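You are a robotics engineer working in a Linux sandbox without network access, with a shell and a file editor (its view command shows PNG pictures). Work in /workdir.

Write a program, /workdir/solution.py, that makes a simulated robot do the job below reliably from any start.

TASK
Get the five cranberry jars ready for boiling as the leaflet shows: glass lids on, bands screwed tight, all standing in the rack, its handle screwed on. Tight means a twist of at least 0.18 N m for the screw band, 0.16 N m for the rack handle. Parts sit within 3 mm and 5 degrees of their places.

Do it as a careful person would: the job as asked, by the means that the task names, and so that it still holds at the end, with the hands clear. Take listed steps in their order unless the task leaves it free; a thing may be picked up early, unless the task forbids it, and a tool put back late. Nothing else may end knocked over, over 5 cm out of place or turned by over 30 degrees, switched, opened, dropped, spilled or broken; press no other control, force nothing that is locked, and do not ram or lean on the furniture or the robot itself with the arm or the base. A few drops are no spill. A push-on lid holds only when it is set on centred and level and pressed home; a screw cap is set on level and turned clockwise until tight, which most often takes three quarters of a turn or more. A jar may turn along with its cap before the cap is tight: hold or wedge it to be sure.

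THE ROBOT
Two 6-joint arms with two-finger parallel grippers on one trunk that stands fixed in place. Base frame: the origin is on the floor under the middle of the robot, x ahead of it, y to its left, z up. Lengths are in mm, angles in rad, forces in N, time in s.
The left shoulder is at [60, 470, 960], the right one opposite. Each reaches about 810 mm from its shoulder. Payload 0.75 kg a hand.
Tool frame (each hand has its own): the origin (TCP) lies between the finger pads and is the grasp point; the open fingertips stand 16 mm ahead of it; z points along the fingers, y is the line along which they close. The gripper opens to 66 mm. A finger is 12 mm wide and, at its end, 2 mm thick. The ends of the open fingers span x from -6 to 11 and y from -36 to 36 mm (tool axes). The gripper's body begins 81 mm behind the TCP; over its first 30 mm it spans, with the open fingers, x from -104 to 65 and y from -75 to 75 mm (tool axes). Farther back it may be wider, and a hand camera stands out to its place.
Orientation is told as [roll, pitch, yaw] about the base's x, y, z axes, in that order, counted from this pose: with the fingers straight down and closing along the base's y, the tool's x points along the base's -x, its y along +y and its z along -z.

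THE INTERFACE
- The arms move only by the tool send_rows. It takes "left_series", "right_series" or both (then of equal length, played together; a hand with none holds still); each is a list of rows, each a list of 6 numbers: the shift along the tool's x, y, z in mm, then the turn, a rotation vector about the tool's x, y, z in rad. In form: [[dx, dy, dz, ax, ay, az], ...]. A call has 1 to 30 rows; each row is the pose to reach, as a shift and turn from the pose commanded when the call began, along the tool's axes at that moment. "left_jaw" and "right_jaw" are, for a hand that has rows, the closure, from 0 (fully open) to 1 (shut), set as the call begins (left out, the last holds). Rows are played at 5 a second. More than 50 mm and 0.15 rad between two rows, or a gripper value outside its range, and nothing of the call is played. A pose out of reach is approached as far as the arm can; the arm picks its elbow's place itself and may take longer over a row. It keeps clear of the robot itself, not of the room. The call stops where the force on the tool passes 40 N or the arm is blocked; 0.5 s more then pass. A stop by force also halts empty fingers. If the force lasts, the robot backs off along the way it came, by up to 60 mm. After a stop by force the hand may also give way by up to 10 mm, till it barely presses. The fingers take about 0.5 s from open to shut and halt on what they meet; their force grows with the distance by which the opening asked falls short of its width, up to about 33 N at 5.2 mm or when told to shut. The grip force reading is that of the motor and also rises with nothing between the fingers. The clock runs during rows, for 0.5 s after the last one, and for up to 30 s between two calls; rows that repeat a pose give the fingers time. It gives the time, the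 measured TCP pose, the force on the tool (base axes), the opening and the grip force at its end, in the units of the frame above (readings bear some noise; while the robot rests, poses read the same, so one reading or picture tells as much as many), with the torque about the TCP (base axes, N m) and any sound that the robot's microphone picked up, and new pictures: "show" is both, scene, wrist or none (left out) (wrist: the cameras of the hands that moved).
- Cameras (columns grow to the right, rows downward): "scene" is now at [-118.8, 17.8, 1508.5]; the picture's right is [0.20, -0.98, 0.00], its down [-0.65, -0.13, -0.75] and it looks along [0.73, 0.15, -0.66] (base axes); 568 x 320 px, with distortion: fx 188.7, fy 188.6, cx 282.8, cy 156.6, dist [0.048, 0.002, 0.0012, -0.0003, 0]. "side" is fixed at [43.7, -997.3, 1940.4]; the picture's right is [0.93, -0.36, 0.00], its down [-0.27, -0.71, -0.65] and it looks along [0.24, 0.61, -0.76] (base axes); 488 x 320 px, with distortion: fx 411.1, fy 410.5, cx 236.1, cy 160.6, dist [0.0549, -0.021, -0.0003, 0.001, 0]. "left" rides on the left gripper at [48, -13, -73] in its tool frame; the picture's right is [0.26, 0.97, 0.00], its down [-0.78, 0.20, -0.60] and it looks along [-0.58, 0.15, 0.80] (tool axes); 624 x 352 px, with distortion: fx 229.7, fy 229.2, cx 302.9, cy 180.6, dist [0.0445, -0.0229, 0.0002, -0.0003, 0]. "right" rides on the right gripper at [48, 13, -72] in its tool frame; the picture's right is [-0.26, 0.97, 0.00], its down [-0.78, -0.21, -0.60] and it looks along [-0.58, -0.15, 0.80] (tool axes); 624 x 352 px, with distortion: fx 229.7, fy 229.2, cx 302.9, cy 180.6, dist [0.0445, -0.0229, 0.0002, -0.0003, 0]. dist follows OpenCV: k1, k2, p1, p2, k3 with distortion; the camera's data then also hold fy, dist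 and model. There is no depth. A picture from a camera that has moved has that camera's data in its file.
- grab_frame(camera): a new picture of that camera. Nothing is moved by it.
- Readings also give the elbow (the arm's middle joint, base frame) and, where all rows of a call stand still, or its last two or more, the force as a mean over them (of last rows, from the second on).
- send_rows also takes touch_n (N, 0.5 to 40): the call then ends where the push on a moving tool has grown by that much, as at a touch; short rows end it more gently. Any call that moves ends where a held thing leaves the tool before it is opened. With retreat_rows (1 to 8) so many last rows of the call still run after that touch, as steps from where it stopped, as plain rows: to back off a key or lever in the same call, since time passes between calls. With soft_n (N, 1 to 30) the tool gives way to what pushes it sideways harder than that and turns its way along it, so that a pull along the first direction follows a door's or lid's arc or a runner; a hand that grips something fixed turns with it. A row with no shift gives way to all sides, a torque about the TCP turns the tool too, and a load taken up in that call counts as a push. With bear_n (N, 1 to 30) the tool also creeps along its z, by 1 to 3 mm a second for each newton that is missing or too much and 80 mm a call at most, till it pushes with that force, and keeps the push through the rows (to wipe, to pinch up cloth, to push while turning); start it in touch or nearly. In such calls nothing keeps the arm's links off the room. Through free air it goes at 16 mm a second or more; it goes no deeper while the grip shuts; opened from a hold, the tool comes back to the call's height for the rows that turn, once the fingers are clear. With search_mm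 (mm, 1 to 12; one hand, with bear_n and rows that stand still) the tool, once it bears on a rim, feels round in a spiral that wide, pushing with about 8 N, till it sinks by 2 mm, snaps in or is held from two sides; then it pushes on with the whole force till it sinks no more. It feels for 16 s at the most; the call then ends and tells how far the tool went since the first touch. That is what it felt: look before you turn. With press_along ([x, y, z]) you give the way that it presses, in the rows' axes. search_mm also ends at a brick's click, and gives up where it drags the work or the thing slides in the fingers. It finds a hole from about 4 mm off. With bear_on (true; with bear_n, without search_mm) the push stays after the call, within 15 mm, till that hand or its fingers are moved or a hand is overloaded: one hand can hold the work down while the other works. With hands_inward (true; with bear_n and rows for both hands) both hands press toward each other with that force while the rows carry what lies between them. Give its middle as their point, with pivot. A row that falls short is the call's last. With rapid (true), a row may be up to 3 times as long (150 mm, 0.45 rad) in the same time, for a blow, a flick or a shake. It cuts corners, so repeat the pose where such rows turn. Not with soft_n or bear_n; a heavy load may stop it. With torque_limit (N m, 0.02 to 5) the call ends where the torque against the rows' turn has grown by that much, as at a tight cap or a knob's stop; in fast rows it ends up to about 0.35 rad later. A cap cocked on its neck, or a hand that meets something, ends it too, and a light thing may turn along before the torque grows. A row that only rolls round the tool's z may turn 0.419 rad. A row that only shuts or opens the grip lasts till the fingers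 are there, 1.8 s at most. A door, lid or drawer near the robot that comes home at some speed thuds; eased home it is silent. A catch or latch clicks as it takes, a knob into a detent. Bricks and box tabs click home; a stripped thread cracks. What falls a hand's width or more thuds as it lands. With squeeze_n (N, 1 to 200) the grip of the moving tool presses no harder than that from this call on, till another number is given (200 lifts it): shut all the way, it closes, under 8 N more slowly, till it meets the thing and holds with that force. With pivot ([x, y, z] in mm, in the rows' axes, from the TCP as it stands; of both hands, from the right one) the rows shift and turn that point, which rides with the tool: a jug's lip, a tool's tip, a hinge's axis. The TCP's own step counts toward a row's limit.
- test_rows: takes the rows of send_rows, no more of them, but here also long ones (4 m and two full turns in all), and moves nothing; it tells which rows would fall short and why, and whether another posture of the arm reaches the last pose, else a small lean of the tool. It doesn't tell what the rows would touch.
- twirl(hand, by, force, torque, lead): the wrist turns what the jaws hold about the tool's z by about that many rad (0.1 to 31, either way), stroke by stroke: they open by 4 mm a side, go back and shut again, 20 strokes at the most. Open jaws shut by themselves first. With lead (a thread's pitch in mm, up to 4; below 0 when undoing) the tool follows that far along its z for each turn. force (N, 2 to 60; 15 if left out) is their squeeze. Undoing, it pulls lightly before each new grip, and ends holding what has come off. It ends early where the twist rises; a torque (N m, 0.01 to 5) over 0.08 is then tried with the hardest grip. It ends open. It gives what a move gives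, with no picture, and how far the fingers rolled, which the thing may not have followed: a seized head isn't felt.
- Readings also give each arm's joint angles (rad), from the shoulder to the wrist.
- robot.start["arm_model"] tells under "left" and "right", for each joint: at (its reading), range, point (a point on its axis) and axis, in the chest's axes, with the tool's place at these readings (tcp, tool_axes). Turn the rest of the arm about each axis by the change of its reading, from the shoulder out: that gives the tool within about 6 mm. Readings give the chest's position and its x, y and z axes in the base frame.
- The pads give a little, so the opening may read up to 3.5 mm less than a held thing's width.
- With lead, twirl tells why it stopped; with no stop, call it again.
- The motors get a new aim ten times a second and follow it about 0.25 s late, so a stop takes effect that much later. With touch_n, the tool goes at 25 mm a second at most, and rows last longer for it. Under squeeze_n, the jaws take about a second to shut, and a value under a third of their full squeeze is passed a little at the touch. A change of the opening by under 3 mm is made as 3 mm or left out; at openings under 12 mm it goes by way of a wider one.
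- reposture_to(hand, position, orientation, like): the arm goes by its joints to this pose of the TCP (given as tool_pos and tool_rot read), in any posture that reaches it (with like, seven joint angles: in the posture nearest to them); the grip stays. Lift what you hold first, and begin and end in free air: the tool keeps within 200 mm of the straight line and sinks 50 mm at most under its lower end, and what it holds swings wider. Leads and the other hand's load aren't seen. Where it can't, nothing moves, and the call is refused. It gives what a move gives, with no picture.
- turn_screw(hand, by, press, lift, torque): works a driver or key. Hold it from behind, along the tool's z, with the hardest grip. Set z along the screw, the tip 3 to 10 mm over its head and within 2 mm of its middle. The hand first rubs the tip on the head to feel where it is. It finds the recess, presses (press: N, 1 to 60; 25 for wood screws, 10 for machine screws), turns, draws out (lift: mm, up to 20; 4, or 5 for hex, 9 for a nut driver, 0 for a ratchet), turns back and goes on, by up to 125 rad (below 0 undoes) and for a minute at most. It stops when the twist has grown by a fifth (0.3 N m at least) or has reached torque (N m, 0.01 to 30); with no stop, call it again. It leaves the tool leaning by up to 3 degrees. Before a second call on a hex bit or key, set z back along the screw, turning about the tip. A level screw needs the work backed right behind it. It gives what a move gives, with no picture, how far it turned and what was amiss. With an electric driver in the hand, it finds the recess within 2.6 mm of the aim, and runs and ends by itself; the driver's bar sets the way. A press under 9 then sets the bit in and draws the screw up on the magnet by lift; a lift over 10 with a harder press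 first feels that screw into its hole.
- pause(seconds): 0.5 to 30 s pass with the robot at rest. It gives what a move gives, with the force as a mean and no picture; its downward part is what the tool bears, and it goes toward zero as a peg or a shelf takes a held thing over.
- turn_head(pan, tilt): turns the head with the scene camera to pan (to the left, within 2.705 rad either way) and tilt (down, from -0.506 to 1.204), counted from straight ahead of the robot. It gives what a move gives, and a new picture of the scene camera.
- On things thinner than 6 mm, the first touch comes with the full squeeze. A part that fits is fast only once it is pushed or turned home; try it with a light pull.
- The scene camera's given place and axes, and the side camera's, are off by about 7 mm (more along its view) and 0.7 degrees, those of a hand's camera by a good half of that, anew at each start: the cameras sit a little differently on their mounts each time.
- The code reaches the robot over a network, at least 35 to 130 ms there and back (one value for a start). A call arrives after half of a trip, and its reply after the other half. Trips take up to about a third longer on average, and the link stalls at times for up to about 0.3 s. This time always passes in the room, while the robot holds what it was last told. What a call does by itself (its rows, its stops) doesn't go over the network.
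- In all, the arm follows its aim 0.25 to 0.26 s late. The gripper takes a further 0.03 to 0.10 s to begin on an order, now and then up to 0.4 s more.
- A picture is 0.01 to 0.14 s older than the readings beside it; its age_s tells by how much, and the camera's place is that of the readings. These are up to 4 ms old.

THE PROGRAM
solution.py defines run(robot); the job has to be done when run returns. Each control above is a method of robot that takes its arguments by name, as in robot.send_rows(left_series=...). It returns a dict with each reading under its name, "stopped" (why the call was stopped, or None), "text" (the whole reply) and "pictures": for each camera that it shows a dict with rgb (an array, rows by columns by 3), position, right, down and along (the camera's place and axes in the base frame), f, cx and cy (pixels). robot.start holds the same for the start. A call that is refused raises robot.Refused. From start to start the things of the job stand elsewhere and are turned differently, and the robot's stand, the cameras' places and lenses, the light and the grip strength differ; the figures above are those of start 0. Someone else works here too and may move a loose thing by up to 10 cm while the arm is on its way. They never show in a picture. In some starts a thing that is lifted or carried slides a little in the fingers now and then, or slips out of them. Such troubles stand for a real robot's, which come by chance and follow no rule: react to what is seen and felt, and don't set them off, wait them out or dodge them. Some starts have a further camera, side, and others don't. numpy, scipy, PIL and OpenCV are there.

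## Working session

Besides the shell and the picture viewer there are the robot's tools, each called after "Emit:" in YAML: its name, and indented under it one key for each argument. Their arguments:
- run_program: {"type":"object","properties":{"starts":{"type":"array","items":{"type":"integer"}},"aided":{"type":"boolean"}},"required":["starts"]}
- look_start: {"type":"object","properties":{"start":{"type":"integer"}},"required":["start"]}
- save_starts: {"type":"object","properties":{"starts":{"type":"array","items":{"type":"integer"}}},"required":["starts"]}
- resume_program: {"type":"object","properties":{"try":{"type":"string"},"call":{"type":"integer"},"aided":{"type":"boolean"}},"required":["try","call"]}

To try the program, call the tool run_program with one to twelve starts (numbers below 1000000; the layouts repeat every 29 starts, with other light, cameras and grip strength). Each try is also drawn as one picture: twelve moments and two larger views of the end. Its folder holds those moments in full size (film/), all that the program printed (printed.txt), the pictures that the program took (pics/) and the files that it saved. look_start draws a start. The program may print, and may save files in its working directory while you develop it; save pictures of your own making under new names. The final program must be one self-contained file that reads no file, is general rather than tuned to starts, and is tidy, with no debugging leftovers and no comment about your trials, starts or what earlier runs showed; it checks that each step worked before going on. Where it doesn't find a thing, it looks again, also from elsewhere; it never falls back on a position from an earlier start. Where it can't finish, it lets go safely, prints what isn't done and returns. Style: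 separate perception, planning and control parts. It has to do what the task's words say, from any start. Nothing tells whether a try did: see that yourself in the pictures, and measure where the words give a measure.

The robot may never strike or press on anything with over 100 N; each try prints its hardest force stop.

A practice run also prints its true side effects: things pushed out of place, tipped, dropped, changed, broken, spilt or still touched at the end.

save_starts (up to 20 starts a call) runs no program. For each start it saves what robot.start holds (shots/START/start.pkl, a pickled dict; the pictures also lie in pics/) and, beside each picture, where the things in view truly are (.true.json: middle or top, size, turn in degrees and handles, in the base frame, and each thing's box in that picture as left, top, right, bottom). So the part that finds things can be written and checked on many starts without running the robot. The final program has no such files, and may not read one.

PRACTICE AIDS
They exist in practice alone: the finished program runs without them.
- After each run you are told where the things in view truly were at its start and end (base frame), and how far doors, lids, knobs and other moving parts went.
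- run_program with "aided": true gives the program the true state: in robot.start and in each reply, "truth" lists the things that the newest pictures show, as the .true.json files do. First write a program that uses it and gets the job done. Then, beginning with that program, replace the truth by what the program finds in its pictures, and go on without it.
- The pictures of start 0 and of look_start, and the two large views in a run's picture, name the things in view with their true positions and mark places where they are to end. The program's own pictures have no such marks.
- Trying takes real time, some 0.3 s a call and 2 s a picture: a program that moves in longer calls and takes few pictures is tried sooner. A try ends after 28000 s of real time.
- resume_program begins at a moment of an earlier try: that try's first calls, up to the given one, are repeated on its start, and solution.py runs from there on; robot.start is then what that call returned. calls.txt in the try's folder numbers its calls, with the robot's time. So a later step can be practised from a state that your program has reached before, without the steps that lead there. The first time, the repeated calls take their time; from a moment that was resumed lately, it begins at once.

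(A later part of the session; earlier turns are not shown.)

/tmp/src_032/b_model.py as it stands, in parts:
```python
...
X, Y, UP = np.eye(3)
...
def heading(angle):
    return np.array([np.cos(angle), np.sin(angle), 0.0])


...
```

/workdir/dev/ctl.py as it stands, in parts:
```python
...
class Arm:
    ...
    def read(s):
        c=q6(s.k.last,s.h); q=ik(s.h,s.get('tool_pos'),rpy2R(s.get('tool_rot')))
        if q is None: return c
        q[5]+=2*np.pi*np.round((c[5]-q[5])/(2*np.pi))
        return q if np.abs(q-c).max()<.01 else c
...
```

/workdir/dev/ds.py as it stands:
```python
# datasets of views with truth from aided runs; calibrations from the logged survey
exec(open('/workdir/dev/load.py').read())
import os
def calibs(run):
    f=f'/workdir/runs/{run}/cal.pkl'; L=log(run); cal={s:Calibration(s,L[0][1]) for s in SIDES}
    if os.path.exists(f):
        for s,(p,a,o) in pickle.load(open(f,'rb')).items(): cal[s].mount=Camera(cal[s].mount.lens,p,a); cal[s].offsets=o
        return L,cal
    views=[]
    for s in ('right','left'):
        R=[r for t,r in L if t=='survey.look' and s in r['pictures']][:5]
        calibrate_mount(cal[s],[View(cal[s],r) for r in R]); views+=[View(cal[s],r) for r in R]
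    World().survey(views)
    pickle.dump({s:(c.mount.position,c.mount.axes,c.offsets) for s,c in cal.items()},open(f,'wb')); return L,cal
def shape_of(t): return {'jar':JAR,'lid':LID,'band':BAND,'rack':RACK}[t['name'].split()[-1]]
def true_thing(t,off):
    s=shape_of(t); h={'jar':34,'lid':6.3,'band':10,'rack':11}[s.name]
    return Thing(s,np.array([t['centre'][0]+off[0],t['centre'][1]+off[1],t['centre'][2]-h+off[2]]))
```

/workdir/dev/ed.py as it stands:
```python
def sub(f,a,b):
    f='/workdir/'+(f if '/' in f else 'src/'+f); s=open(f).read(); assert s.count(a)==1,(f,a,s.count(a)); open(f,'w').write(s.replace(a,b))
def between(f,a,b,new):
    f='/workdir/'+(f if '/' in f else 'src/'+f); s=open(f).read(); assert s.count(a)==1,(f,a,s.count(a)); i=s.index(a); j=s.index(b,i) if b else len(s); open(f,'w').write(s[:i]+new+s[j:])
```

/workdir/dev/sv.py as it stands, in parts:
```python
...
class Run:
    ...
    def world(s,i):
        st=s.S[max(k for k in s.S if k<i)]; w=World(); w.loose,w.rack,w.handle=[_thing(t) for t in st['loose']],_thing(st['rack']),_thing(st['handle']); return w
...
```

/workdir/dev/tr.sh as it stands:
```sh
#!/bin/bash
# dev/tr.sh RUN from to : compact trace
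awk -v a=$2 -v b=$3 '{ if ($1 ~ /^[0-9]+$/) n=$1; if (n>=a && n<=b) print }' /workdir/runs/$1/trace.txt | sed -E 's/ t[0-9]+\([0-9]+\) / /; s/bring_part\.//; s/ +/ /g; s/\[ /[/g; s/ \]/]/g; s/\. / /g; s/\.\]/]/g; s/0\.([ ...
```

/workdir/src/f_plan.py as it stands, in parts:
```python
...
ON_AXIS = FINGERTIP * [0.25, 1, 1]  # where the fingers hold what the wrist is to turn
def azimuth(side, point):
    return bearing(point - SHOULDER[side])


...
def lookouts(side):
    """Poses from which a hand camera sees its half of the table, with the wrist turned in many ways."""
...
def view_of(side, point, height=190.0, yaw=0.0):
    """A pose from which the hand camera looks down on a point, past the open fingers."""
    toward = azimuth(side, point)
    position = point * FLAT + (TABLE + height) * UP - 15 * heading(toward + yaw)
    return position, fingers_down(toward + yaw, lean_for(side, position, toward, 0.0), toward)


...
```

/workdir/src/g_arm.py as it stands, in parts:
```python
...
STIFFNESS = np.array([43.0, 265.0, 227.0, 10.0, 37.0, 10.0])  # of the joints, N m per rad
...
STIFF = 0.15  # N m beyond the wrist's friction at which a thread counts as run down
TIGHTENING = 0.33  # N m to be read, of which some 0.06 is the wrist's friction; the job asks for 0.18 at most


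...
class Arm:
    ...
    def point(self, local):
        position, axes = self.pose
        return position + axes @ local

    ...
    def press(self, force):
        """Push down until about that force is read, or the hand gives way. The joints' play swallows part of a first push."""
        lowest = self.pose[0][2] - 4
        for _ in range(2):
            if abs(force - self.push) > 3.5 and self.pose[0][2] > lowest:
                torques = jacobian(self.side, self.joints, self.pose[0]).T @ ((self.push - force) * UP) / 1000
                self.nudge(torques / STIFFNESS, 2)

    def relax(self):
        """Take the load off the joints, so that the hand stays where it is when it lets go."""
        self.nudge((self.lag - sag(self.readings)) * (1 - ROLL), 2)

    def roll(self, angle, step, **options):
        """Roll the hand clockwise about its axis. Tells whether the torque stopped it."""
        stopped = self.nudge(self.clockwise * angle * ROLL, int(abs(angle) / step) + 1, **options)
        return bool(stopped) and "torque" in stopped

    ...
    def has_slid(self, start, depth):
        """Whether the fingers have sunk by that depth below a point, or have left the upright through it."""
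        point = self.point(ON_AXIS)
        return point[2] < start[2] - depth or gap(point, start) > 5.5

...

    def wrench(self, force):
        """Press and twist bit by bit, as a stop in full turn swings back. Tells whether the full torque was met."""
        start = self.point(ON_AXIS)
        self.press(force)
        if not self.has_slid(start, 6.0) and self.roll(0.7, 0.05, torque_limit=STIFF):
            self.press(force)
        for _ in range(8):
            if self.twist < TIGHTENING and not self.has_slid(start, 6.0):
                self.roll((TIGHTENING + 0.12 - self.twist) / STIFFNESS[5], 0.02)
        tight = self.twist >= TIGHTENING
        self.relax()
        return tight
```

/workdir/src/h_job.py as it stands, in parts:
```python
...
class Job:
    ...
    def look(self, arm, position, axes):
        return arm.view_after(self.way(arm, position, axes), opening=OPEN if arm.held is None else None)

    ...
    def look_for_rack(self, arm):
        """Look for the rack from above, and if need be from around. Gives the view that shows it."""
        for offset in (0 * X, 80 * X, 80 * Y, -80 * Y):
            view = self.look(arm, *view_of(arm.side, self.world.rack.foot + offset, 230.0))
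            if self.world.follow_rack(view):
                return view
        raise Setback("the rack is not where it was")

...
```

```bash
cd /workdir
sh dev/tr.sh 034_start129 10 60 | cut -c1-220; python3 dev/lp.py 034_start129 -l | head -40; cat dev/sv.py
```

```text
10 l _work.survey.look [420.6 40.9 937.7] z(-.002 -.001) F [-4 5 -1] Tz .06 w 66.0 PIC 
11 l _work.survey.look [377.5 -1.4 966.1] z(.086 -.128) F [4 -6 0] Tz -.04 w 66.0 PIC 
12 l _work.survey.look [387.1 288.8 990.5] z(-.003 .003) F [3 -4 1] Tz .02 w 66.0 PIC 
 mount left [44.7 -10 -64.3] .85
 handle handle [630.1 411 760.8] ax(-.348 .936) m.89
 SURVEY [('right', array([5., -2., 2., -14., 14., -6])), ('left', array([14., 6., -8., -53., 23., 14]))] 
 band [443.8 -88.7 751] ax(.000 .000) m.00 
 lid [635.2 -91.9 751] ax(.000 .000) m.00 
 band [464.8 -261 751] ax(.000 .000) m.00 
 lid [531.3 -89.1 751] ax(.000 .000) m.00 
 lid [640.9 -249.7 751] ax(.000 .000) m.00 
 lid [513.3 -195.7 751] ax(.000 .000) m.00 
 band [443.8 -174.8 751] ax(.000 .000) m.00 
 lid [619.3 -175.7 751] ax(.000 .000) m.00 
 jar [532.5 290.5 751] ax(.000 .000) m.00 
 band [443.9 290.8 751] ax(.000 .000) m.00 
 jar [621.1 290 751] ax(.000 .000) m.00 
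 jar [466.5 368.5 751] ax(.000 .000) m.00 
 jar [620 376.3 751] ax(.000 .000) m.00 
 rack [552.7 74.2 745.8] ax(.002 -.006) m.65 yaw2.1 
 handle [630.1 411 760.8] ax(-.348 .936) m.89
STEP 12 draw_rack
13 l _work.draw_rack.look [538.7 86.8 818.5] z(.186 -.145) F [-8 6 1] Tz .01 w 66.0 PIC 
 rack True rack [553.4 76.6 745] ax(.002 .005) m.36 yaw2.3 | true [555.0, 74.0, 756.0] tilt 0
14 l _work.draw_rack.take.move [550.8 75.4 756.8] z(.169 -.136) F [-13 9 5] Tz .16 w 45.6 
15 l _work.draw_rack.take.lower [555.1 72.8 754.9] z(.190 -.139) F [-4 1 6] Tz .17 w 45.6 
 lower off [1.7 -3.8 6.4]
16 l _work.draw_rack.take.lower [553.3 75.8 752.2] z(.184 -.124) F [-9 7 7] Tz -.03 w 46.0 
 lower off [-0.1 -0.8 3.7]
17 l _work.draw_rack.take.grip [552.9 73.1 751.9] z(.184 -.131) F [-9 5 5] Tz .48 w 13.2 
18 l _work.draw_rack.take.grip [559.9 81.5 752.2] z(.192 -.124) F [-8 6 7] Tz .06 w 45.6 
19 l _work.draw_rack.take.move [543 87.2 822] z(.196 -.150) F [8 -7 -1] Tz -.03 w 46.4 
!! Once more, as the fingers did not get round the thing
20 l _work.free_hands.grip [541 87 821.6] z(.189 -.151) F [4 -3 -1] Tz .03 w 66.0 
21 l _work.free_hands.look [527.2 96.5 920.2] z(.159 -.126) F [-1 1 -3] Tz .03 w 66.0 PIC 
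22 l _work.draw_rack.look [539.5 85.5 811.3] z(.155 -.127) F [-7 4 1] Tz .06 w 66.0 PIC 
 rack False rack [553.4 76.6 745] ax(.002 .005) m.36 yaw2.3 | true [483.0, 96.0, 756.0] tilt 0
23 l _work.draw_rack.look_for_rack.look [540.6 85.4 960.3] z(.263 -.212) F [0 -1 -2] Tz -.04 w 66.0 PIC 
 rack False rack [553.4 76.6 745] ax(.002 .005) m.36 yaw2.3 | true [483.0, 96.0, 756.0] tilt 0
24 l _work.draw_rack.look_for_rack.look [625.3 80.5 960] z(.494 -.338) F [-7 4 -0] Tz .02 w 66.0 PIC 
 rack False rack [553.4 76.6 745] ax(.002 .005) m.36 yaw2.3 | true [483.0, 96.0, 756.0] tilt 0
25 l _work.draw_rack.look_for_rack.look [539.3 161.6 963] z(.104 -.068) F [6 -4 0] Tz -.03 w 66.0 PIC 
 rack False rack [553.4 76.6 745] ax(.002 .005) m.36 yaw2.3 | true [483.0, 96.0, 756.0] tilt 0
26 l _work.draw_rack.look_for_rack.look [547.9 4.4 959.9] z(.411 -.393) F [-3 3 -0] Tz 0.0 w 66.0 PIC 
 rack False rack [553.4 76.6 745] ax(.002 .005) m.36 yaw2.3 | true [483.0, 96.0, 756.0] tilt 0
!! Once more, as the rack is not where it was
27 l _work.draw_rack.look [540.6 87.6 816.3] z(.168 -.134) F [-9 7 1] Tz -.03 w 66.0 PIC 
 rack False rack [553.4 76.6 745] ax(.002 .005) m.36 yaw2.3 | true [483.0, 96.0, 756.0] tilt 0
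28 l _work.draw_rack.look_for_rack.look [543.3 85.4 961.8] z(.263 -.211) F [8 -6 0] Tz -.03 w 66.0 PIC 
 rack False rack [553.4 76.6 745] ax(.002 .005) m.36 yaw2.3 | true [483.0, 96.0, 756.0] tilt 0
29 l _work.draw_rack.look_for_rack.look [624.8 81.9 956.3] z(.486 -.331) F [-10 6 -3] Tz -.01 w 66.0 PIC 
 rack False rack [553.4 76.6 745] ax(.002 .005) m.36 yaw2.3 | true [483.0, 96.0, 756.0] tilt 0
30 l _work.draw_rack.look_for_rack.look [536.2 164.7 959.3] z(.103 -.064) F [-2 1 -3] Tz -.02 w 66.0 PIC 
 rack False rack [553.4 76.6 745] ax(.002 .005) m.36 yaw2.3 | true [483.0, 96.0, 756.0] tilt 0
31 l _work.draw_rack.look_for_rack.look [547.9 6.5 962.7] z(.408 -.392) F [-8 7 -1] Tz -.03 w 66.0 PIC 
 rack False rack [553.4 76.6 745] ax(.002 .005) m.36 yaw2.3 | true [483.0, 96.0, 756.0] tilt 0
!! Once more, as the rack is not where it was
32 l _work.draw_rack.look [543.1 87 814.8] z(.173 -.137) F [-8 5 1] Tz .02 w 66.0 PIC 
 rack False rack [553.4 76.6 745] ax(.002 .005) m.36 yaw2.3 | true [483.0, 96.0, 756.0] tilt 0
33 l _work.draw_rack.look_for_rack.look [545.8 85.1 961.1] z(.268 -.208) F [2 -0 -3] Tz -.04 w 66.0 PIC 
 rack False rack [553.4 76.6 745] ax(.002 .005) m.36 yaw2.3 | true [483.0, 96.0, 756.0] tilt 0
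34 l _work.draw_rack.look_for_rack.look [625.9 80.1 957.1] z(.483 -.334) F [-10 5 -2] Tz .02 w 66.0 PIC 
 rack False rack [553.4 76.6 745] ax(.002 .005) m.36 yaw2.3 | true [483.0, 96.0, 756.0] tilt 0
35 l _work.draw_rack.look_for_rack.look [537.6 165.2 961.8] z(.109 -.064) F [8 -6 2] Tz -.01 w 66.0 PIC 
 rack False rack [553.4 76.6 745] ax(.002 .005) m.36 yaw2.3 | true [483.0, 96.0, 756.0] tilt 0
36 l _work.draw_rack.look_for_rack.look [547.4 5.3 959.8] z(.409 -.389) F [-3 2 0] Tz .01 w 66.0 PIC 
 rack False rack [553.4 76.6 745] ax(.002 .005) m.36 yaw2.3 | true [483.0, 96.0, 756.0] tilt 0
!! Once more, as the rack is not where it was
37 l _work.draw_rack.look [538.1 87.1 816.7] z(.174 -.139) F [-7 5 -0] Tz -.01 w 66.0 PIC 
 rack False rack [553.4 76.6 745] ax(.002 .005) m.36 yaw2.3 | true [483.0, 96.0, 756.0] tilt 0
38 l _work.draw_rack.look_for_rack.look [544.7 84.3 966.9] z(.266 -.211) F [-4 2 -3] Tz -.05 w 66.0 PIC 
 rack False rack [553.4 76.6 745] ax(.002 .005) m.36 yaw2.3 | true [483.0, 96.0, 756.0] tilt 0
39 l _work.draw_rack.look_for_rack.look [624.9 80.4 955.4] z(.486 -.339) F [-5 3 -1] Tz .04 w 66.0 PIC 
 rack False rack [553.4 76.6 745] ax(.002 .005) m.36 yaw2.3 | true [483.0, 96.0, 756.0] tilt 0
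40 l _work.draw_rack.look_for_rack.look [538.6 165.9 959.3] z(.101 -.064) F [4 -3 -1] Tz 0.0 w 66.0 PIC 
 rack False rack [553.4 76.6 745] ax(.002 .005) m.36 yaw2.3 | true [483.0, 96.0, 756.0] tilt 0
41 l _work.draw_rack.look_for_rack.look [548.4 4.4 956.5] z(.400 -.384) F [-7 7 -1] Tz .02 w 66.0 PIC 
 rack False rack [553.4 76.6 745] ax(.002 .005) m.36 yaw2.3 | true [483.0, 96.0, 756.0] tilt 0
!! Once more, as the rack is not where it was
42 l _work.draw_rack.look [542.7 85.9 816.6] z(.178 -.138) F [-5 5 1] Tz -.06 w 66.0 PIC 
 rack False rack [553.4 76.6 745] ax(.002 .005) m.36 yaw2.3 | true [483.0, 96.0, 756.0] tilt 0
43 l _work.draw_rack.look_for_rack.look [542.3 87.4 957.7] z(.255 -.210) F [-0 0 -3] Tz .05 w 66.0 PIC 
 rack False rack [553.4 76.6 745] ax(.002 .005) m.36 yaw2.3 | true [483.0, 96.0, 756.0] tilt 0
44 l _work.draw_rack.look_for_rack.look [625.8 82.4 956.6] z(.490 -.331) F [-9 6 -2] Tz -.06 w 66.0 PIC 
 rack False rack [553.4 76.6 745] ax(.002 .005) m.36 yaw2.3 | true [483.0, 96.0, 756.0] tilt 0
45 l _work.draw_rack.look_for_rack.look [540.8 163.2 964.1] z(.111 -.072) F [10 -7 2] Tz .03 w 66.0 PIC 
 rack False rack [553.4 76.6 745] ax(.002 .005) m.36 yaw2.3 | true [483.0, 96.0, 756.0] tilt 0
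46 l _work.draw_rack.look_for_rack.look [547.5 6.1 956.8] z(.405 -.382) F [-7 7 -2] Tz -.03 w 66.0 PIC 
 rack False rack [553.4 76.6 745] ax(.002 .005) m.36 yaw2.3 | true [483.0, 96.0, 756.0] tilt 0
!! Once more, as the rack is not where it was
47 l _work.draw_rack.look [539.2 86 815.3] z(.169 -.135) F [-8 7 1] Tz .05 w 66.0 PIC 
 rack False rack [553.4 76.6 745] ax(.002 .005) m.36 yaw2.3 | true [483.0, 96.0, 756.0] tilt 0
48 l _work.draw_rack.look_for_rack.look [542.9 83.7 963.7] z(.265 -.213) F [-1 1 -3] Tz .02 w 66.0 PIC 
 rack False rack [553.4 76.6 745] ax(.002 .005) m.36 yaw2.3 | true [483.0, 96.0, 756.0] tilt 0
49 l _work.draw_rack.look_for_rack.look [624 82.5 957.2] z(.489 -.329) F [-9 6 -2] Tz -.06 w 66.0 PIC 
 rack False rack [553.4 76.6 745] ax(.002 .005) m.36 yaw2.3 | true [483.0, 96.0, 756.0] tilt 0
50 l _work.draw_rack.look_for_rack.look [537.6 162.6 962.1] z(.100 -.073) F [2 -2 -1] Tz .01 w 66.0 PIC 
 rack False rack [553.4 76.6 745] ax(.002 .005) m.36 yaw2.3 | true [483.0, 96.0, 756.0] tilt 0
51 l _work.draw_rack.look_for_rack.look [551.5 4.8 959.5] z(.407 -.386) F [-6 5 -1] Tz .02 w 66.0 PIC 
 rack False rack [553.4 76.6 745] ax(.002 .005) m.36 yaw2.3 | true [483.0, 96.0, 756.0] tilt 0
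!! Once more, as the rack is not where it was
52 l _work.draw_rack.look [544.7 86 816.2] z(.172 -.136) F [-8 6 1] Tz -.02 w 66.0 PIC 
 rack False rack [553.4 76.6 745] ax(.002 .005) m.36 yaw2.3 | true [483.0, 96.0, 756.0] tilt 0
53 l _work.draw_rack.look_for_rack.look [542.3 87.9 958.4] z(.264 -.210) F [2 -1 -2] Tz .05 w 66.0 PIC 
 rack False rack [553.4 76.6 745] ax(.002 .005) m.36 yaw2.3 | true [483.0, 96.0, 756.0] tilt 0
54 l _work.draw_rack.look_for_rack.look [622.4 80.9 959.7] z(.487 -.339) F [-9 5 -2] Tz -.01 w 66.0 PIC 
 rack False rack [553.4 76.6 745] ax(.002 .005) m.36 yaw2.3 | true [483.0, 96.0, 756.0] tilt 0
55 l _work.draw_rack.look_for_rack.look [538.9 162.7 962.8] z(.112 -.068) F [4 -3 -0] Tz -.01 w 66.0 PIC 
 rack False rack [553.4 76.6 745] ax(.002 .005) m.36 yaw2.3 | true [483.0, 96.0, 756.0] tilt 0
56 l _work.draw_rack.look_for_rack.look [547.6 2.4 958.6] z(.403 -.385) F [-4 4 -1] Tz -.03 w 66.0 PIC 
 rack False rack [553.4 76.6 745] ax(.002 .005) m.36 yaw2.3 | true [483.0, 96.0, 756.0] tilt 0
!! Once more, as the rack is not where it was
57 l _work.draw_rack.look [543.2 88.3 821.1] z(.179 -.141) F [-4 3 0] Tz 0.0 w 66.0 PIC 
 rack False rack [553.4 76.6 745] ax(.002 .005) m.36 yaw2.3 | true [483.0, 96.0, 756.0] tilt 0
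58 l _work.draw_rack.look_for_rack.look [542.3 89 954] z(.260 -.205) F [-1 -0 -3] Tz .02 w 66.0 PIC 
 rack False rack [553.4 76.6 745] ax(.002 .005) m.36 yaw2.3 | true [483.0, 96.0, 756.0] tilt 0
59 l _work.draw_rack.look_for_rack.look [627.9 76.5 958.6] z(.490 -.339) F [4 -4 2] Tz -.05 w 66.0 PIC 
 rack False rack [553.4 76.6 745] ax(.002 .005) m.36 yaw2.3 | true [483.0, 96.0, 756.0] tilt 0
60 l _work.draw_rack.look_for_rack.look [537.2 167.4 960.6] z(.102 -.065) F [9 -6 2] Tz .03 w 66.0 PIC 
 rack False rack [553.4 76.6 745] ax(.002 .005) m.36 yaw2.3 | true [483.0, 96.0, 756.0] tilt 0
0s:start 0r:start 0l:start 0s:start 2r:_work.survey.look 3r:_work.survey.look 4r:_work.survey.look 5r:_work.survey.look 6r:_work.survey.look 8l:_work.survey.look 9l:_work.survey.look 10l:_work.survey.look 11l:_work.survey.look 12l:_work.survey.look 13l:_work.draw_rack.look 21l:_work.free_hands.look 22l:_work.draw_rack.look 23l:_work.draw_rack.look_for_rack.look 24l:_work.draw_rack.look_for_rack.look 25l:_work.draw_rack.look_for_rack.look 26l:_work.draw_rack.look_for_rack.look 27l:_work.draw_rack.look 28l:_work.draw_rack.look_for_rack.look 29l:_work.draw_rack.look_for_rack.look 30l:_work.draw_rack.look_for_rack.look 31l:_work.draw_rack.look_for_rack.look 32l:_work.draw_rack.look 33l:_work.draw_rack.look_for_rack.look 34l:_work.draw_rack.look_for_rack.look 35l:_work.draw_rack.look_for_rack.look 36l:_work.draw_rack.look_for_rack.look 37l:_work.draw_rack.look 38l:_work.draw_rack.look_for_rack.look 39l:_work.draw_rack.look_for_rack.look 40l:_work.draw_rack.look_for_rack.look 41l:_work.draw_rack.look_for_rack.look 42l:_work.draw_rack.look 43l:_work.draw_rack.look_for_rack.look 44l:_work.draw_rack.look_for_rack.look 45l:_work.draw_rack.look_for_rack.look 46l:_work.draw_rack.look_for_rack.look 47l:_work.draw_rack.look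 48l:_work.draw_rack.look_for_rack.look 49l:_work.draw_rack.look_for_rack.look 50l:_work.draw_rack.look_for_rack.look 51l:_work.draw_rack.look_for_rack.look 52l:_work.draw_rack.look 53l:_work.draw_rack.look_for_rack.look 54l:_work.draw_rack.look_for_rack.look 55l:_work.draw_rack.look_for_rack.look 56l:_work.draw_rack.look_for_rack.look 57l:_work.draw_rack.look 58l:_work.draw_rack.look_for_rack.look 59l:_work.draw_rack.look_for_rack.look 60l:_work.draw_rack.look_for_rack.look 61l:_work.draw_rack.look_for_rack.look 62l:_work.draw_rack.look 63l:_work.draw_rack.look_for_rack.look 64l:_work.draw_rack.look_for_rack.look 65l:_work.draw_rack.look_for_rack.look 66l:_work.draw_rack.look_for_rack.look
"""helpers: states of a run"""
exec(open('/workdir/dev/ds.py').read())
SH={s.name:s for s in (JAR,LID,BAND,RACK,HANDLE)}
def _thing(p): return None if p is None else Thing(SH[p[0]],np.array(p[1]),np.array(p[2]),p[3],tuple(p[4]))
class Run:
    def __init__(s,run):
        s.name=run; s.L=log(run); s.S=pickle.load(open(f'/workdir/runs/{run}/states.pkl','rb')); last=s.S[max(s.S)]; s.cal={}
        for h,a in last['arms'].items():
            c=Calibration.__new__(Calibration); c.side,c.offsets,c.mount=h,np.array(a['o']),Camera(tuple(np.array(x) for x in a['lens']),np.array(a['p']),np.array(a['R'])); s.cal[h]=c
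    def view(s,i): r=s.L[i][1]; h=[k for k in r['pictures'] if k in SIDES][0]; return View(s.cal[h],r)
    def world(s,i):
        st=s.S[max(k for k in s.S if k<i)]; w=World(); w.loose,w.rack,w.handle=[_thing(t) for t in st['loose']],_thing(st['rack']),_thing(st['handle']); return w
def sheet(ims,c=2,out='/workdir/view/a.png'):
    while len(ims)%c: ims.append(ims[0]*0)
    cv2.imwrite(out,np.vstack([np.hstack(ims[i:i+c]) for i in range(0,len(ims),c)]))
```

```bash
cd /workdir && python3 dev/lp.py 034_start129 13 21 22 23 25 26 -c 2
```

```text
(no output)
```

View /workdir/view/a.png

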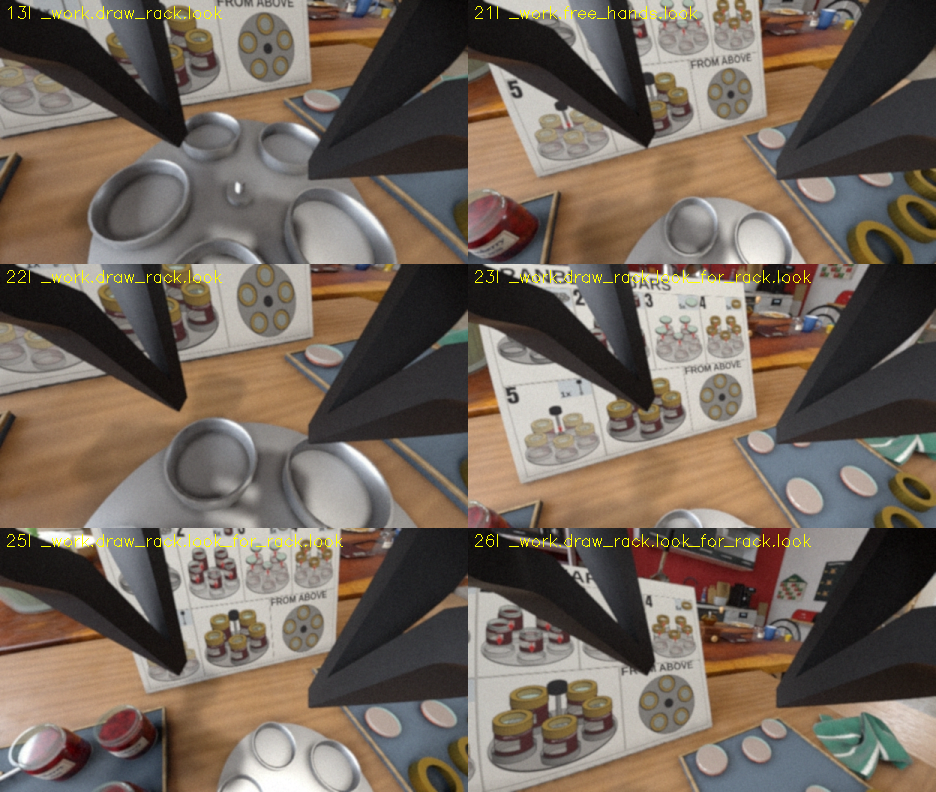

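```bash
cd /workdir && cat src/f_plan.py
```

```text
# ======================================================================================
# Planning: grasps, places and ways
# ======================================================================================

REACH = 588.0  # from shoulder to wrist, with the elbow still bent
ROLL_LIMIT = 2.95
OPEN = 66.0
STAND_OFF = 48.0  # how far behind a grasp the hand stops to look
RACK_PLACE = np.array([301.0, 5.0, TABLE])  # where both hands reach the wells with nearly upright fingers

# How a thing is held: the fingertips' height over its foot, by how much they may fall short of
# that, and the opening that the jaws then read.
Grip = namedtuple("Grip", "height slack width")
GRIPS = {JAR: Grip(38.0, 8.0, 53.1), LID: Grip(9.0, 3.5, 47.1), BAND: Grip(6.0, 6.0, 54.2), RACK: Grip(3.5, 8.0, 21.0),
         HANDLE: Grip(105.0, 6.0, 32.2)}
DEEP_GRIP = Grip(3.0, 6.0, 54.2)  # for screwing a band: the fingers widen toward the hand, and so keep it from slipping aside
ROD_GRIPS = [Grip(height, 7.0, 5.8) for height in (50.0, 66.0, 36.0)]  # tried in turn, as a peg or a rim may be in the way
ON_AXIS = FINGERTIP * [0.25, 1, 1]  # where the fingers hold what the wrist is to turn


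def azimuth(side, point):
    return bearing(point - SHOULDER[side])


def nearer_side(point):
    return "left" if point[1] >= 0 else "right"


def parking(side):
    position = np.array([290.0, 440.0 * OUTWARD[side], 1020.0])
    return position, fingers_down(azimuth(side, position))


def lookouts(side):
    """Poses from which a hand camera sees its half of the table, with the wrist turned in many ways."""
    edge = 520.0 if side == "left" else 400.0
    poses = []
    for x, y, z, lean, yaw in ((540, edge, 975, 0, -1.6), (410, 210, 980, 0, 0.2), (420, 40, 950, 0, -0.1),
                               (380, 0, 980, 0.15, 0.9), (390, edge - 230, 1010, 0, 0.7)):
        position = np.array([x, y * OUTWARD[side], z], float)
        toward = azimuth(side, position)
        poses.append((position, fingers_down(toward + yaw * OUTWARD[side], lean, toward)))
    return poses


def view_of(side, point, height=190.0, yaw=0.0):
    """A pose from which the hand camera looks down on a point, past the open fingers."""
    toward = azimuth(side, point)
    position = point * FLAT + (TABLE + height) * UP - 15 * heading(toward + yaw)
    return position, fingers_down(toward + yaw, lean_for(side, position, toward, 0.0), toward)


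def in_reach(side, position, axes, back=STAND_OFF, reach=REACH):
    wrists = position - np.outer([HAND, HAND + back], axes[:, 2])
    return np.linalg.norm(wrists - SHOULDER[side], axis=1).max() <= reach


def lean_for(side, position, toward, back=STAND_OFF, reach=REACH):
    """The least lean of the fingers to a compass angle with which the TCP gets to a position."""
    return next((lean for lean in np.arange(0, 0.8, 0.02)
                 if in_reach(side, position, fingers_down(toward, lean, toward), back, reach)), 0.8)


def hand_points(opening):
    """Points on the outside of the fingers, the camera and the gripper's body, in the tool frame."""
    half = opening / 2
    sections = ((15, half + 3, -2, 9), (-5, half + 10, -8, 13), (-25, half + 17, -15, 17), (-50, half + 32, -24, 24),
                (-62, 38, 30, 72), (-81, 75, -104, 65))
    return np.array([[x, y * sign, z] for z, y, back, front in sections
                     for x in np.linspace(back, front, 2 + (front - back) // 35) for sign in (-1, 0, 1) if sign or z < -60])


def held_points(held):
    """Points on the outside of a thing in the hand, in the tool frame."""
    across = unit(np.cross(held.axis, Y))
    rim = [np.cos(angle) * across + np.sin(angle) * Y for angle in np.arange(0, 2 * np.pi, np.pi / 6)]
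    rings = held.shape.rings + ((held.shape.rings[0][0], 0.0, "all"),)
    return np.array([held.at(height) + radius * out for radius, height, _ in rings for out in rim])


def clearance(points, obstacles):
    """The least distance of points from the cylinders, and from the upright things behind the workspace."""
    beside = np.linalg.norm(points[:, None, :2] - obstacles[:, :2], axis=2) - obstacles[:, 2]
    behind = WORKSPACE[1][0] + 10 + 0.5 * (points[:, 2] - TABLE) - points[:, 0]
    return min(np.maximum(beside, points[:, 2:] - obstacles[:, 3]).min(initial=np.inf), behind.min())


def easiest(side, poses, opening, obstacles):
    """Of the poses in reach, the one that best unites room for the hand with an unstrained wrist."""
    def strain(pose):
        position, axes = pose
        room = clearance(position + hand_points(opening) @ axes.T, obstacles)
        _, _, _, _, bend, roll = inverse(side, *pose)
        return 1.5 * max(0.0, 12 - room) + 25 * np.arccos(min(1.0, -axes[2, 2])) + 2 * abs(roll) + 40 * max(0.0, 0.6 - bend)

    return min((pose for pose in poses if in_reach(side, *pose, reach=REACH + 6)), key=strain, default=None)


def plan_grasp(side, thing, seat, obstacles):
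    """The tool's pose for taking a standing thing such that it can also be set on `seat`."""
    height = GRIPS[thing.shape].height
    point, target = thing.at(height), seat + (height + FINGERTIP[2]) * UP
    least = lean_for(side, target, azimuth(side, seat))
    poses = []
    for yaw in azimuth(side, point) + np.linspace(-1.6, 1.6, 33):
        lean = max(least, lean_for(side, point - fingers_down(yaw) @ FINGERTIP * [1, 1, 0.8], yaw))
        axes = fingers_down(yaw, lean, yaw)
        poses.append((point + 3 * np.sin(lean) * UP - axes @ FINGERTIP, axes))
    return easiest(side, poses, OPEN, obstacles)


def plan_rack_grasp(side, centre):
    """The tool's pose for taking the rack by the collar of its stud."""
    point, toward = centre * FLAT + (TABLE + GRIPS[RACK].height) * UP, azimuth(side, centre)
    axes = fingers_down(toward, lean_for(side, point + FINGERTIP[2] * UP, toward), toward)
    return point - axes @ FINGERTIP, axes


def plan_standing_grasp(side, handle, grip):
    """The tool's pose for taking the standing handle by its knob, as upright as can be."""
    point, toward = handle.at(grip.height), azimuth(side, handle.foot)
    axes = fingers_down(toward, lean_for(side, point + FINGERTIP[2] * UP, toward, 20.0, REACH + 8), toward)
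    return point - axes @ ON_AXIS, axes


def plan_rod_grasp(side, handle, grip):
    """The tool's pose for taking the lying handle by its rod, with the camera over the socket."""
    point, toward = handle.at(grip.height) - 7.5 * UP, azimuth(side, handle.foot)
    yaw = toward + np.clip(wrap(bearing(handle.axis) - toward), -ROLL_LIMIT, ROLL_LIMIT)
    axes = fingers_down(yaw, lean_for(side, point + FINGERTIP[2] * UP, toward), toward)
    return point - axes @ FINGERTIP, axes


def choose_well(rack, stage, thing, side):
    """Jars fill the far wells first, so that none is carried over another; other parts go to the arm's side."""
    wells = [well for well in range(5) if rack.stages[well] == stage - 1]
    if stage == FILLED:
        return max(wells, key=lambda well: gap(rack.part(well).foot, thing.foot))
    return min(wells, key=lambda well: gap(rack.part(well).foot, SHOULDER[side]))


def free_spot(side, obstacles):
    """A place on the bare table, on that arm's side, that is far from all things."""
    spots = [np.array([315.0, y * OUTWARD[side], TABLE]) for y in (210, 250, 290, 330, 370)]
    return max(spots, key=lambda spot: min(70.0, clearance(spot[None], obstacles)))


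def upright(held, axes):
    """Tool axes near the given ones in which the held thing stands upright."""
    tilt = np.cross(axes @ held.axis, UP)
    return turn(unit(tilt) * np.arcsin(min(1.0, np.linalg.norm(tilt)))) @ axes


def plan_setting(side, held, seat, obstacles):
    """The tool's pose for setting the held thing upright on a seat."""
    turns = [upright(held, fingers_down(yaw)) for yaw in azimuth(side, seat) + np.linspace(-1.6, 1.6, 33)]
    return easiest(side, [(seat - axes @ held.foot, axes) for axes in turns], OPEN, obstacles)


def wound_back(side, point):
    """Upright tool axes from which the wrist can roll clockwise for nearly a full turn."""
    return fingers_down(azimuth(side, point) + ROLL_LIMIT - 0.08)


def plan_dangling(held, position, axes):
    """From the pose in which the handle was taken, the pose for holding it up there with its socket downward."""
    handle = held.from_frame(position, axes)
    knob_side = np.sign(handle.axis[1])
    tilted = turn(1.05 * knob_side * X) @ axes
    return handle.foot + [-40.0, -25.0 * knob_side, 150.0] - tilted @ held.foot, tilted


def plan_watching(side, point):
    """The tool's pose from which the hand camera looks level at a point on the other arm's side."""
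    position = np.array([480.0, 60.0 * OUTWARD[side], point[2]])
    toward = bearing(point - position)
    return position, fingers_down(toward, 0.95, toward)


def plan_handover(side, held):
    """The tool's pose for offering to the other hand the knob of the handle that it holds by the rod."""
    inward = -OUTWARD[side] * np.pi / 2
    axes = fingers_down(inward, np.pi / 4, inward) @ turn(np.cross(held.axis, -X))
    return np.array([330.0, -30.0 * OUTWARD[side], 960.0]) - axes @ held.at(KNOB), axes


def plan_knob_grasp(side, handle):
    """The tool's pose for taking the offered handle by its knob, in line with its rod."""
    inward = -OUTWARD[side] * np.pi / 2
    axes = fingers_down(inward, np.pi / 4, inward)
    axes = turn(np.cross(axes[:, 2], -handle.axis)) @ axes
    return handle.at(GRIPS[HANDLE].height) - axes @ ON_AXIS, axes


def joint_line(side, joints, position, axes, step, swing=0.1):
    """Joint angles along a straight way of the tool, in steps of that length and angle at most."""
    start, start_axes = forward(side, joints)
    roll = inverse(side, position, axes)[5]

    def joints_at(share):
        along = unit(start_axes[:, 2] + share * (axes[:, 2] - start_axes[:, 2]))
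        across = unit(np.cross(Y, along))
        wrist = start + share * (position - start) - HAND * along - SHOULDER[side]
        wrist *= min(1.0, (REACH + 10) / np.linalg.norm(wrist))
        arm = inverse(side, SHOULDER[side] + wrist + HAND * along, np.c_[across, np.cross(along, across), along])
        return np.r_[arm[:5], joints[5] + share * (roll - joints[5])]

    count = int(np.linalg.norm(position - start) / step) + 1
    for _ in range(6):
        path = [joints_at(share) for share in np.arange(1, count + 1) / count]
        frames = [start_axes] + [forward(side, pose)[1] for pose in path]
        widest = max(np.linalg.norm(turn_of(a.T @ b)) for a, b in zip(frames, frames[1:]))
        if widest <= swing:
            break
        count = min(int(count * widest / swing) + 1, 150)
    return path


def plan_way(side, joints, position, axes, points, obstacles, step):
    """Joint angles that take the tool up, across and down, with its `points` clear of all things."""
    height = -np.inf
    for pose in joint_line(side, joints, position, axes, 10.0, 0.08):
        tcp, turned = forward(side, pose)
        offsets = points @ turned.T
        near = np.linalg.norm((tcp + offsets)[:, None, :2] - obstacles[:, :2], axis=2) < obstacles[:, 2] + 12
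        floor = np.where(near, obstacles[:, 3] + 15, 0).max(axis=1, initial=TRAY + 28)
        height = max(height, (floor - offsets[:, 2]).max())
    start, start_axes = forward(side, joints)
    path = [joints]
    if start[2] < height - 2:
        path += joint_line(side, joints, start * FLAT + height * UP, start_axes, 20.0)
        path += path[-1:]
    path += joint_line(side, path[-1], position * FLAT + max(height, position[2]) * UP, axes, step)
    if position[2] < height - 2:
        path += path[-1:] + joint_line(side, path[-1], position, axes, 20.0)
    return path[1:]


def probing_pattern(spacing):
    """Offsets at which to try a part that has not sunk in, nearest first. None stands for the best one so far."""
    inner, outer = ([radius * heading(angle) for angle in np.arange(count) * 2 * np.pi / count]
                    for radius, count in ((spacing, 6), (2 * spacing, 8)))
    return [np.zeros(3)] * 4 + inner + [None] * 2 + outer + [None] * 2
```

```bash
cd /workdir && cat src/a_head.py src/b_model.py
```

```text
"""Get five cranberry jars ready for boiling.

In the leaflet's order: the rack is drawn within reach, the jars go into its wells, then come the
glass lids, the screw bands and the handle. The file has four parts: the model of robot and
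things, perception, planning and control. Lengths are in mm, angles in rad, in the base frame.
"""
from collections import namedtuple
from dataclasses import dataclass, field, replace
from itertools import cycle

import cv2
import numpy as np
from scipy import ndimage
from scipy.spatial.transform import Rotation

# ======================================================================================
# Model: the robot and the things
# ======================================================================================

X, Y, UP = np.eye(3)
FLAT = np.array([1.0, 1.0, 0.0])
SIDES = ("left", "right")
OUTWARD = {"left": 1.0, "right": -1.0}  # sign of y on each arm's side
OTHER = {"left": "right", "right": "left"}
SHOULDER = {side: np.array([60.0, 470.0 * OUTWARD[side], 960.0]) for side in SIDES}
UPPER_ARM = np.array([60.0, 0.0, 300.0])
FOREARM, HAND = 300.0, 200.0
FINGERTIP = np.array([3.8, 0.0, 15.2])  # midway between the fingertips, in the tool frame

TABLE, TRAY = 745.0, 751.0  # heights of the table top and of the trays' floors
WORKSPACE = (np.array([175.0, -480.0]), np.array([680.0, 640.0]))

# A round thing: its size, the circles that show as edges (radius, height over the foot, which
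# part of the circle shows) and the walls that show as silhouettes (radius, from, to).
Shape = namedtuple("Shape", "name radius height rings walls")
JAR = Shape("jar", 27.0, 68.0,
            ((24.4, 68.0, "far"), (21.3, 68.0, "near"), (24.4, 54.2, "all"), (27.0, 45.5, "facing"),
             (26.3, 2.0, "facing")),
            ((27.0, 4.0, 45.0),))
LID = Shape("lid", 24.7, 12.8, ((24.5, 12.8, "all"),), ())
BAND = Shape("band", 28.3, 19.5, ((28.3, 19.5, "all"), (18.5, 19.4, "all"), (28.1, 0.0, "facing")),
             ((28.2, 2.0, 18.0),))
WELL = Shape("well", 30.3, 21.0, ((30.3, 20.7, "all"), (28.0, 4.5, "far"), (30.0, 3.5, "facing")), ())
RACK = Shape("rack", 104.0, 21.0, ((104.0, 3.5, "all"), (11.0, 3.5, "facing")), ())
HANDLE = Shape("handle", 16.6, 124.0,
               ((8.1, 0.0, "bottom"), (7.8, 17.0, "top"), (16.4, 103.5, "bottom"), (15.9, 123.0, "top")),
               ((8.1, 1.0, 16.0), (3.2, 22.0, 96.0), (16.6, 105.0, 120.5)))
ROD_MIDDLE, KNOB = 50.0, 112.0  # from the mouth of the handle's socket to the middles of its rod and its knob
WELL_CIRCLE = 71.5  # distance of the wells from the rack's stud

# What is uppermost in a well at each stage of the work, and its foot's height over the rack's.
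EMPTY, FILLED, COVERED, BANDED, TIGHT = range(5)
STAGES = ((WELL, 0.0), (JAR, 4.0), (LID, 66.0), (BAND, 66.0), (BAND, 61.0))


@dataclass(eq=False)
class Thing:
    """A thing as it was last seen. The handle's foot is the mouth of its socket."""
    shape: Shape
    foot: np.ndarray
    axis: np.ndarray = field(default_factory=UP.copy)
    yaw: float = 0.0
    stages: tuple = (EMPTY,) * 5  # of the rack's wells
    match: float = 0.0  # the share of its outline that the pictures confirmed

    def at(self, height):
        return self.foot + height * self.axis

    def part(self, well, stage=None):
        """Of the rack: the uppermost part in a well, now or at a given stage."""
        shape, height = STAGES[self.stages[well] if stage is None else stage]
        out = heading(self.yaw + 0.4 * np.pi * well)
        return Thing(shape, self.at(height) + WELL_CIRCLE * (out - self.axis * (out @ self.axis)), self.axis)

    def jars(self, but=None):
        """Of the rack: the jars that stand in it."""
        return [self.part(well, FILLED) for well in range(5) if self.stages[well] != EMPTY and well != but]

    def in_frame(self, position, axes):
        return replace(self, foot=(self.foot - position) @ axes, axis=self.axis @ axes)

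    def from_frame(self, position, axes):
        return replace(self, foot=position + axes @ self.foot, axis=axes @ self.axis)


def unit(vector):
    return vector / (np.linalg.norm(vector, axis=-1, keepdims=True) + 1e-12)


def turn(rotation_vector):
    return Rotation.from_rotvec(rotation_vector).as_matrix()


def turn_of(matrix):
    return Rotation.from_matrix(matrix).as_rotvec()


def heading(angle):
    return np.array([np.cos(angle), np.sin(angle), 0.0])


def bearing(vector):
    return float(np.arctan2(vector[1], vector[0]))


def gap(a, b):
    """Distance between two points, seen from above."""
    return float(np.hypot(a[0] - b[0], a[1] - b[1]))


def wrap(angle, period=2 * np.pi):
    return (angle + period / 2) % period - period / 2


def fingers_down(yaw, lean=0.0, toward=0.0):
    """Tool axes for fingers that point down, leaning by `lean` to the compass angle `toward`."""
    return turn(-lean * heading(toward + np.pi / 2)) @ turn(yaw * UP) @ np.diag([-1.0, 1.0, -1.0])


def chain(side, joints):
    """TCP, tool axes, and a point on each joint's axis with its direction."""
    spin = -OUTWARD[side]
    local = np.array([spin * UP, Y, Y, spin * UP, Y, spin * UP])
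    frames = [np.eye(3)]
    for step in turn(local * np.asarray(joints)[:, None]):
        frames.append(frames[-1] @ step)
    elbow = SHOULDER[side] + frames[2] @ UPPER_ARM
    wrist = elbow + FOREARM * frames[3][:, 2]
    points = np.array([SHOULDER[side], SHOULDER[side], elbow, wrist, wrist, wrist])
    axes = np.array([frame @ axis for frame, axis in zip(frames, local)])
    return wrist + HAND * frames[6][:, 2], frames[6], points, axes


def forward(side, joints):
    return chain(side, joints)[:2]


def jacobian(side, joints, point):
    """How a point that rides with the tool moves with each joint (3 x 6)."""
    _, _, points, axes = chain(side, joints)
    return np.cross(axes, point - points).T


def inverse(side, position, axes):
    """Joint angles for a tool pose; the arm is stretched toward a pose that is out of reach."""
    spin, upper = -OUTWARD[side], np.linalg.norm(UPPER_ARM)
    wrist = position - HAND * axes[:, 2] - SHOULDER[side]
    span = min(np.linalg.norm(wrist), upper + FOREARM - 0.5)
    crank = np.arctan2(UPPER_ARM[0], UPPER_ARM[2])
    lift = (np.arctan2(np.hypot(wrist[0], wrist[1]), wrist[2]) - crank
            - np.arccos((upper ** 2 + span ** 2 - FOREARM ** 2) / (2 * upper * span)))
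    elbow = np.pi + crank - np.arccos((upper ** 2 + FOREARM ** 2 - span ** 2) / (2 * upper * FOREARM))
    rest = (turn(bearing(wrist) * UP) @ turn((lift + elbow) * Y)).T @ axes
    return np.array([spin * bearing(wrist), lift, elbow, spin * np.arctan2(rest[1, 2], rest[0, 2]),
                     np.arccos(np.clip(rest[2, 2], -1, 1)), spin * np.arctan2(rest[2, 1], -rest[2, 0])])


def read_pose(reply, side):
    axes = Rotation.from_euler("xyz", reply[side + "_tool_rot"]).as_matrix() @ fingers_down(0.0)
    return np.array(reply[side + "_tool_pos"], float), axes


def read_joints(reply, side):
    """The motors' angles, taken from the tool's pose where they agree, as that has more digits."""
    coarse = np.delete(np.array(reply[side + "_joint angles"], float), 2)
    fine = coarse + wrap(inverse(side, *read_pose(reply, side)) - coarse)
    return fine if np.abs(fine - coarse).max() < 0.01 else coarse
```

```bash
cd /workdir && cat dev/ed.py && python3 - <<'EOF'
exec(open('dev/ed.py').read())
sub('f_plan.py', '''def in_reach(side, position''', '''def views_near(side, point):
    """Poses for seeking a wide thing that may have been moved from a point. The camera sees little behind the hand."""
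    ahead = heading(azimuth(side, point))
    spots = [point + along * ahead + aside * np.cross(UP, ahead)
             for along, aside in ((0, 0), (-130, 0), (-60, 90), (-60, -90), (70, 0))]
    return [view_of(side, np.maximum(spot, [250.0, -np.inf, 0.0]), 230.0) for spot in spots]


def in_reach(side, position''')
sub('h_job.py', '''        for offset in (0 * X, 80 * X, 80 * Y, -80 * Y):
            view = self.look(arm, *view_of(arm.side, self.world.rack.foot + offset, 230.0))
''', '''        for pose in views_near(arm.side, self.world.rack.foot) + lookouts(arm.side):
            view = self.look(arm, *pose)
''')
sub('g_arm.py', '''TIGHTENING = 0.33  # N m to be read, of which some 0.06 is the wrist's friction; the job asks for 0.18 at most
''', '''TIGHTENING = 0.28  # N m to be read, of which some 0.05 is the wrist's friction; the job asks for 0.18 at most
TWIST_NOISE = 0.05  # by how much a single reading of the torque may be off
''')
between('g_arm.py', '    def wrench(self, force):', '        return tight', '''    def wrench(self, force):
        """Press and twist bit by bit, as a stop in full turn swings back.

        Tells whether the full torque was read twice, or once by more than the noise.
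        """
        start, met = self.point(ON_AXIS), 0
        self.press(force)
        if not self.has_slid(start, 6.0):
            self.roll(0.7, 0.05, torque_limit=STIFF)
        for _ in range(8):
            if met < 2 and not self.has_slid(start, 6.0):
                self.press(force)
                self.roll(max(TIGHTENING + 0.17 - self.twist, 0.1) / STIFFNESS[5], 0.02)
                met += (self.twist >= TIGHTENING) + (self.twist >= TIGHTENING + TWIST_NOISE)
        self.relax()
''')
EOF
tail -25 src/g_arm.py; grep -n "wrench\|screw_tight" src/h_job.py dev/debug.py
```

```text
def sub(f,a,b):
    f='/workdir/'+(f if '/' in f else 'src/'+f); s=open(f).read(); assert s.count(a)==1,(f,a,s.count(a)); open(f,'w').write(s.replace(a,b))
def between(f,a,b,new):
    f='/workdir/'+(f if '/' in f else 'src/'+f); s=open(f).read(); assert s.count(a)==1,(f,a,s.count(a)); i=s.index(a); j=s.index(b,i) if b else len(s); open(f,'w').write(s[:i]+new+s[j:])
    def stroke(self, force):
        """Press and turn clockwise as far as the wrist goes, or till the fingers slide. Tells whether it got stiff."""
        start, stiff = self.point(ON_AXIS), False
        while self.roll_left() > 0.7 and not stiff and not self.has_slid(start, 7.0):
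            self.press(force)
            stiff = self.roll(min(self.roll_left() - 0.5, 2.75), 0.26, torque_limit=STIFF) or self.twist > STIFF + 0.04
        self.relax()
        return stiff

    def wrench(self, force):
        """Press and twist bit by bit, as a stop in full turn swings back.

        Tells whether the full torque was read twice, or once by more than the noise.
        """
        start, met = self.point(ON_AXIS), 0
        self.press(force)
        if not self.has_slid(start, 6.0):
            self.roll(0.7, 0.05, torque_limit=STIFF)
        for _ in range(8):
            if met < 2 and not self.has_slid(start, 6.0):
                self.press(force)
                self.roll(max(TIGHTENING + 0.17 - self.twist, 0.1) / STIFFNESS[5], 0.02)
                met += (self.twist >= TIGHTENING) + (self.twist >= TIGHTENING + TWIST_NOISE)
        self.relax()
        return tight
src/h_job.py:334:    def screw_tight(self, arm, centre, grip, force, strokes):
src/h_job.py:340:            if stiff and arm.wrench(1.3 * force):
src/h_job.py:362:        self.screw_tight(arm, centre, DEEP_GRIP, 15.0, 10)
src/h_job.py:485:        self.screw_tight(arm, centre, GRIPS[HANDLE], 7.0, 12)
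dev/debug.py:54:_wrap(Arm, 'wrench', lambda r, *a: _note('    wrench', r))
```

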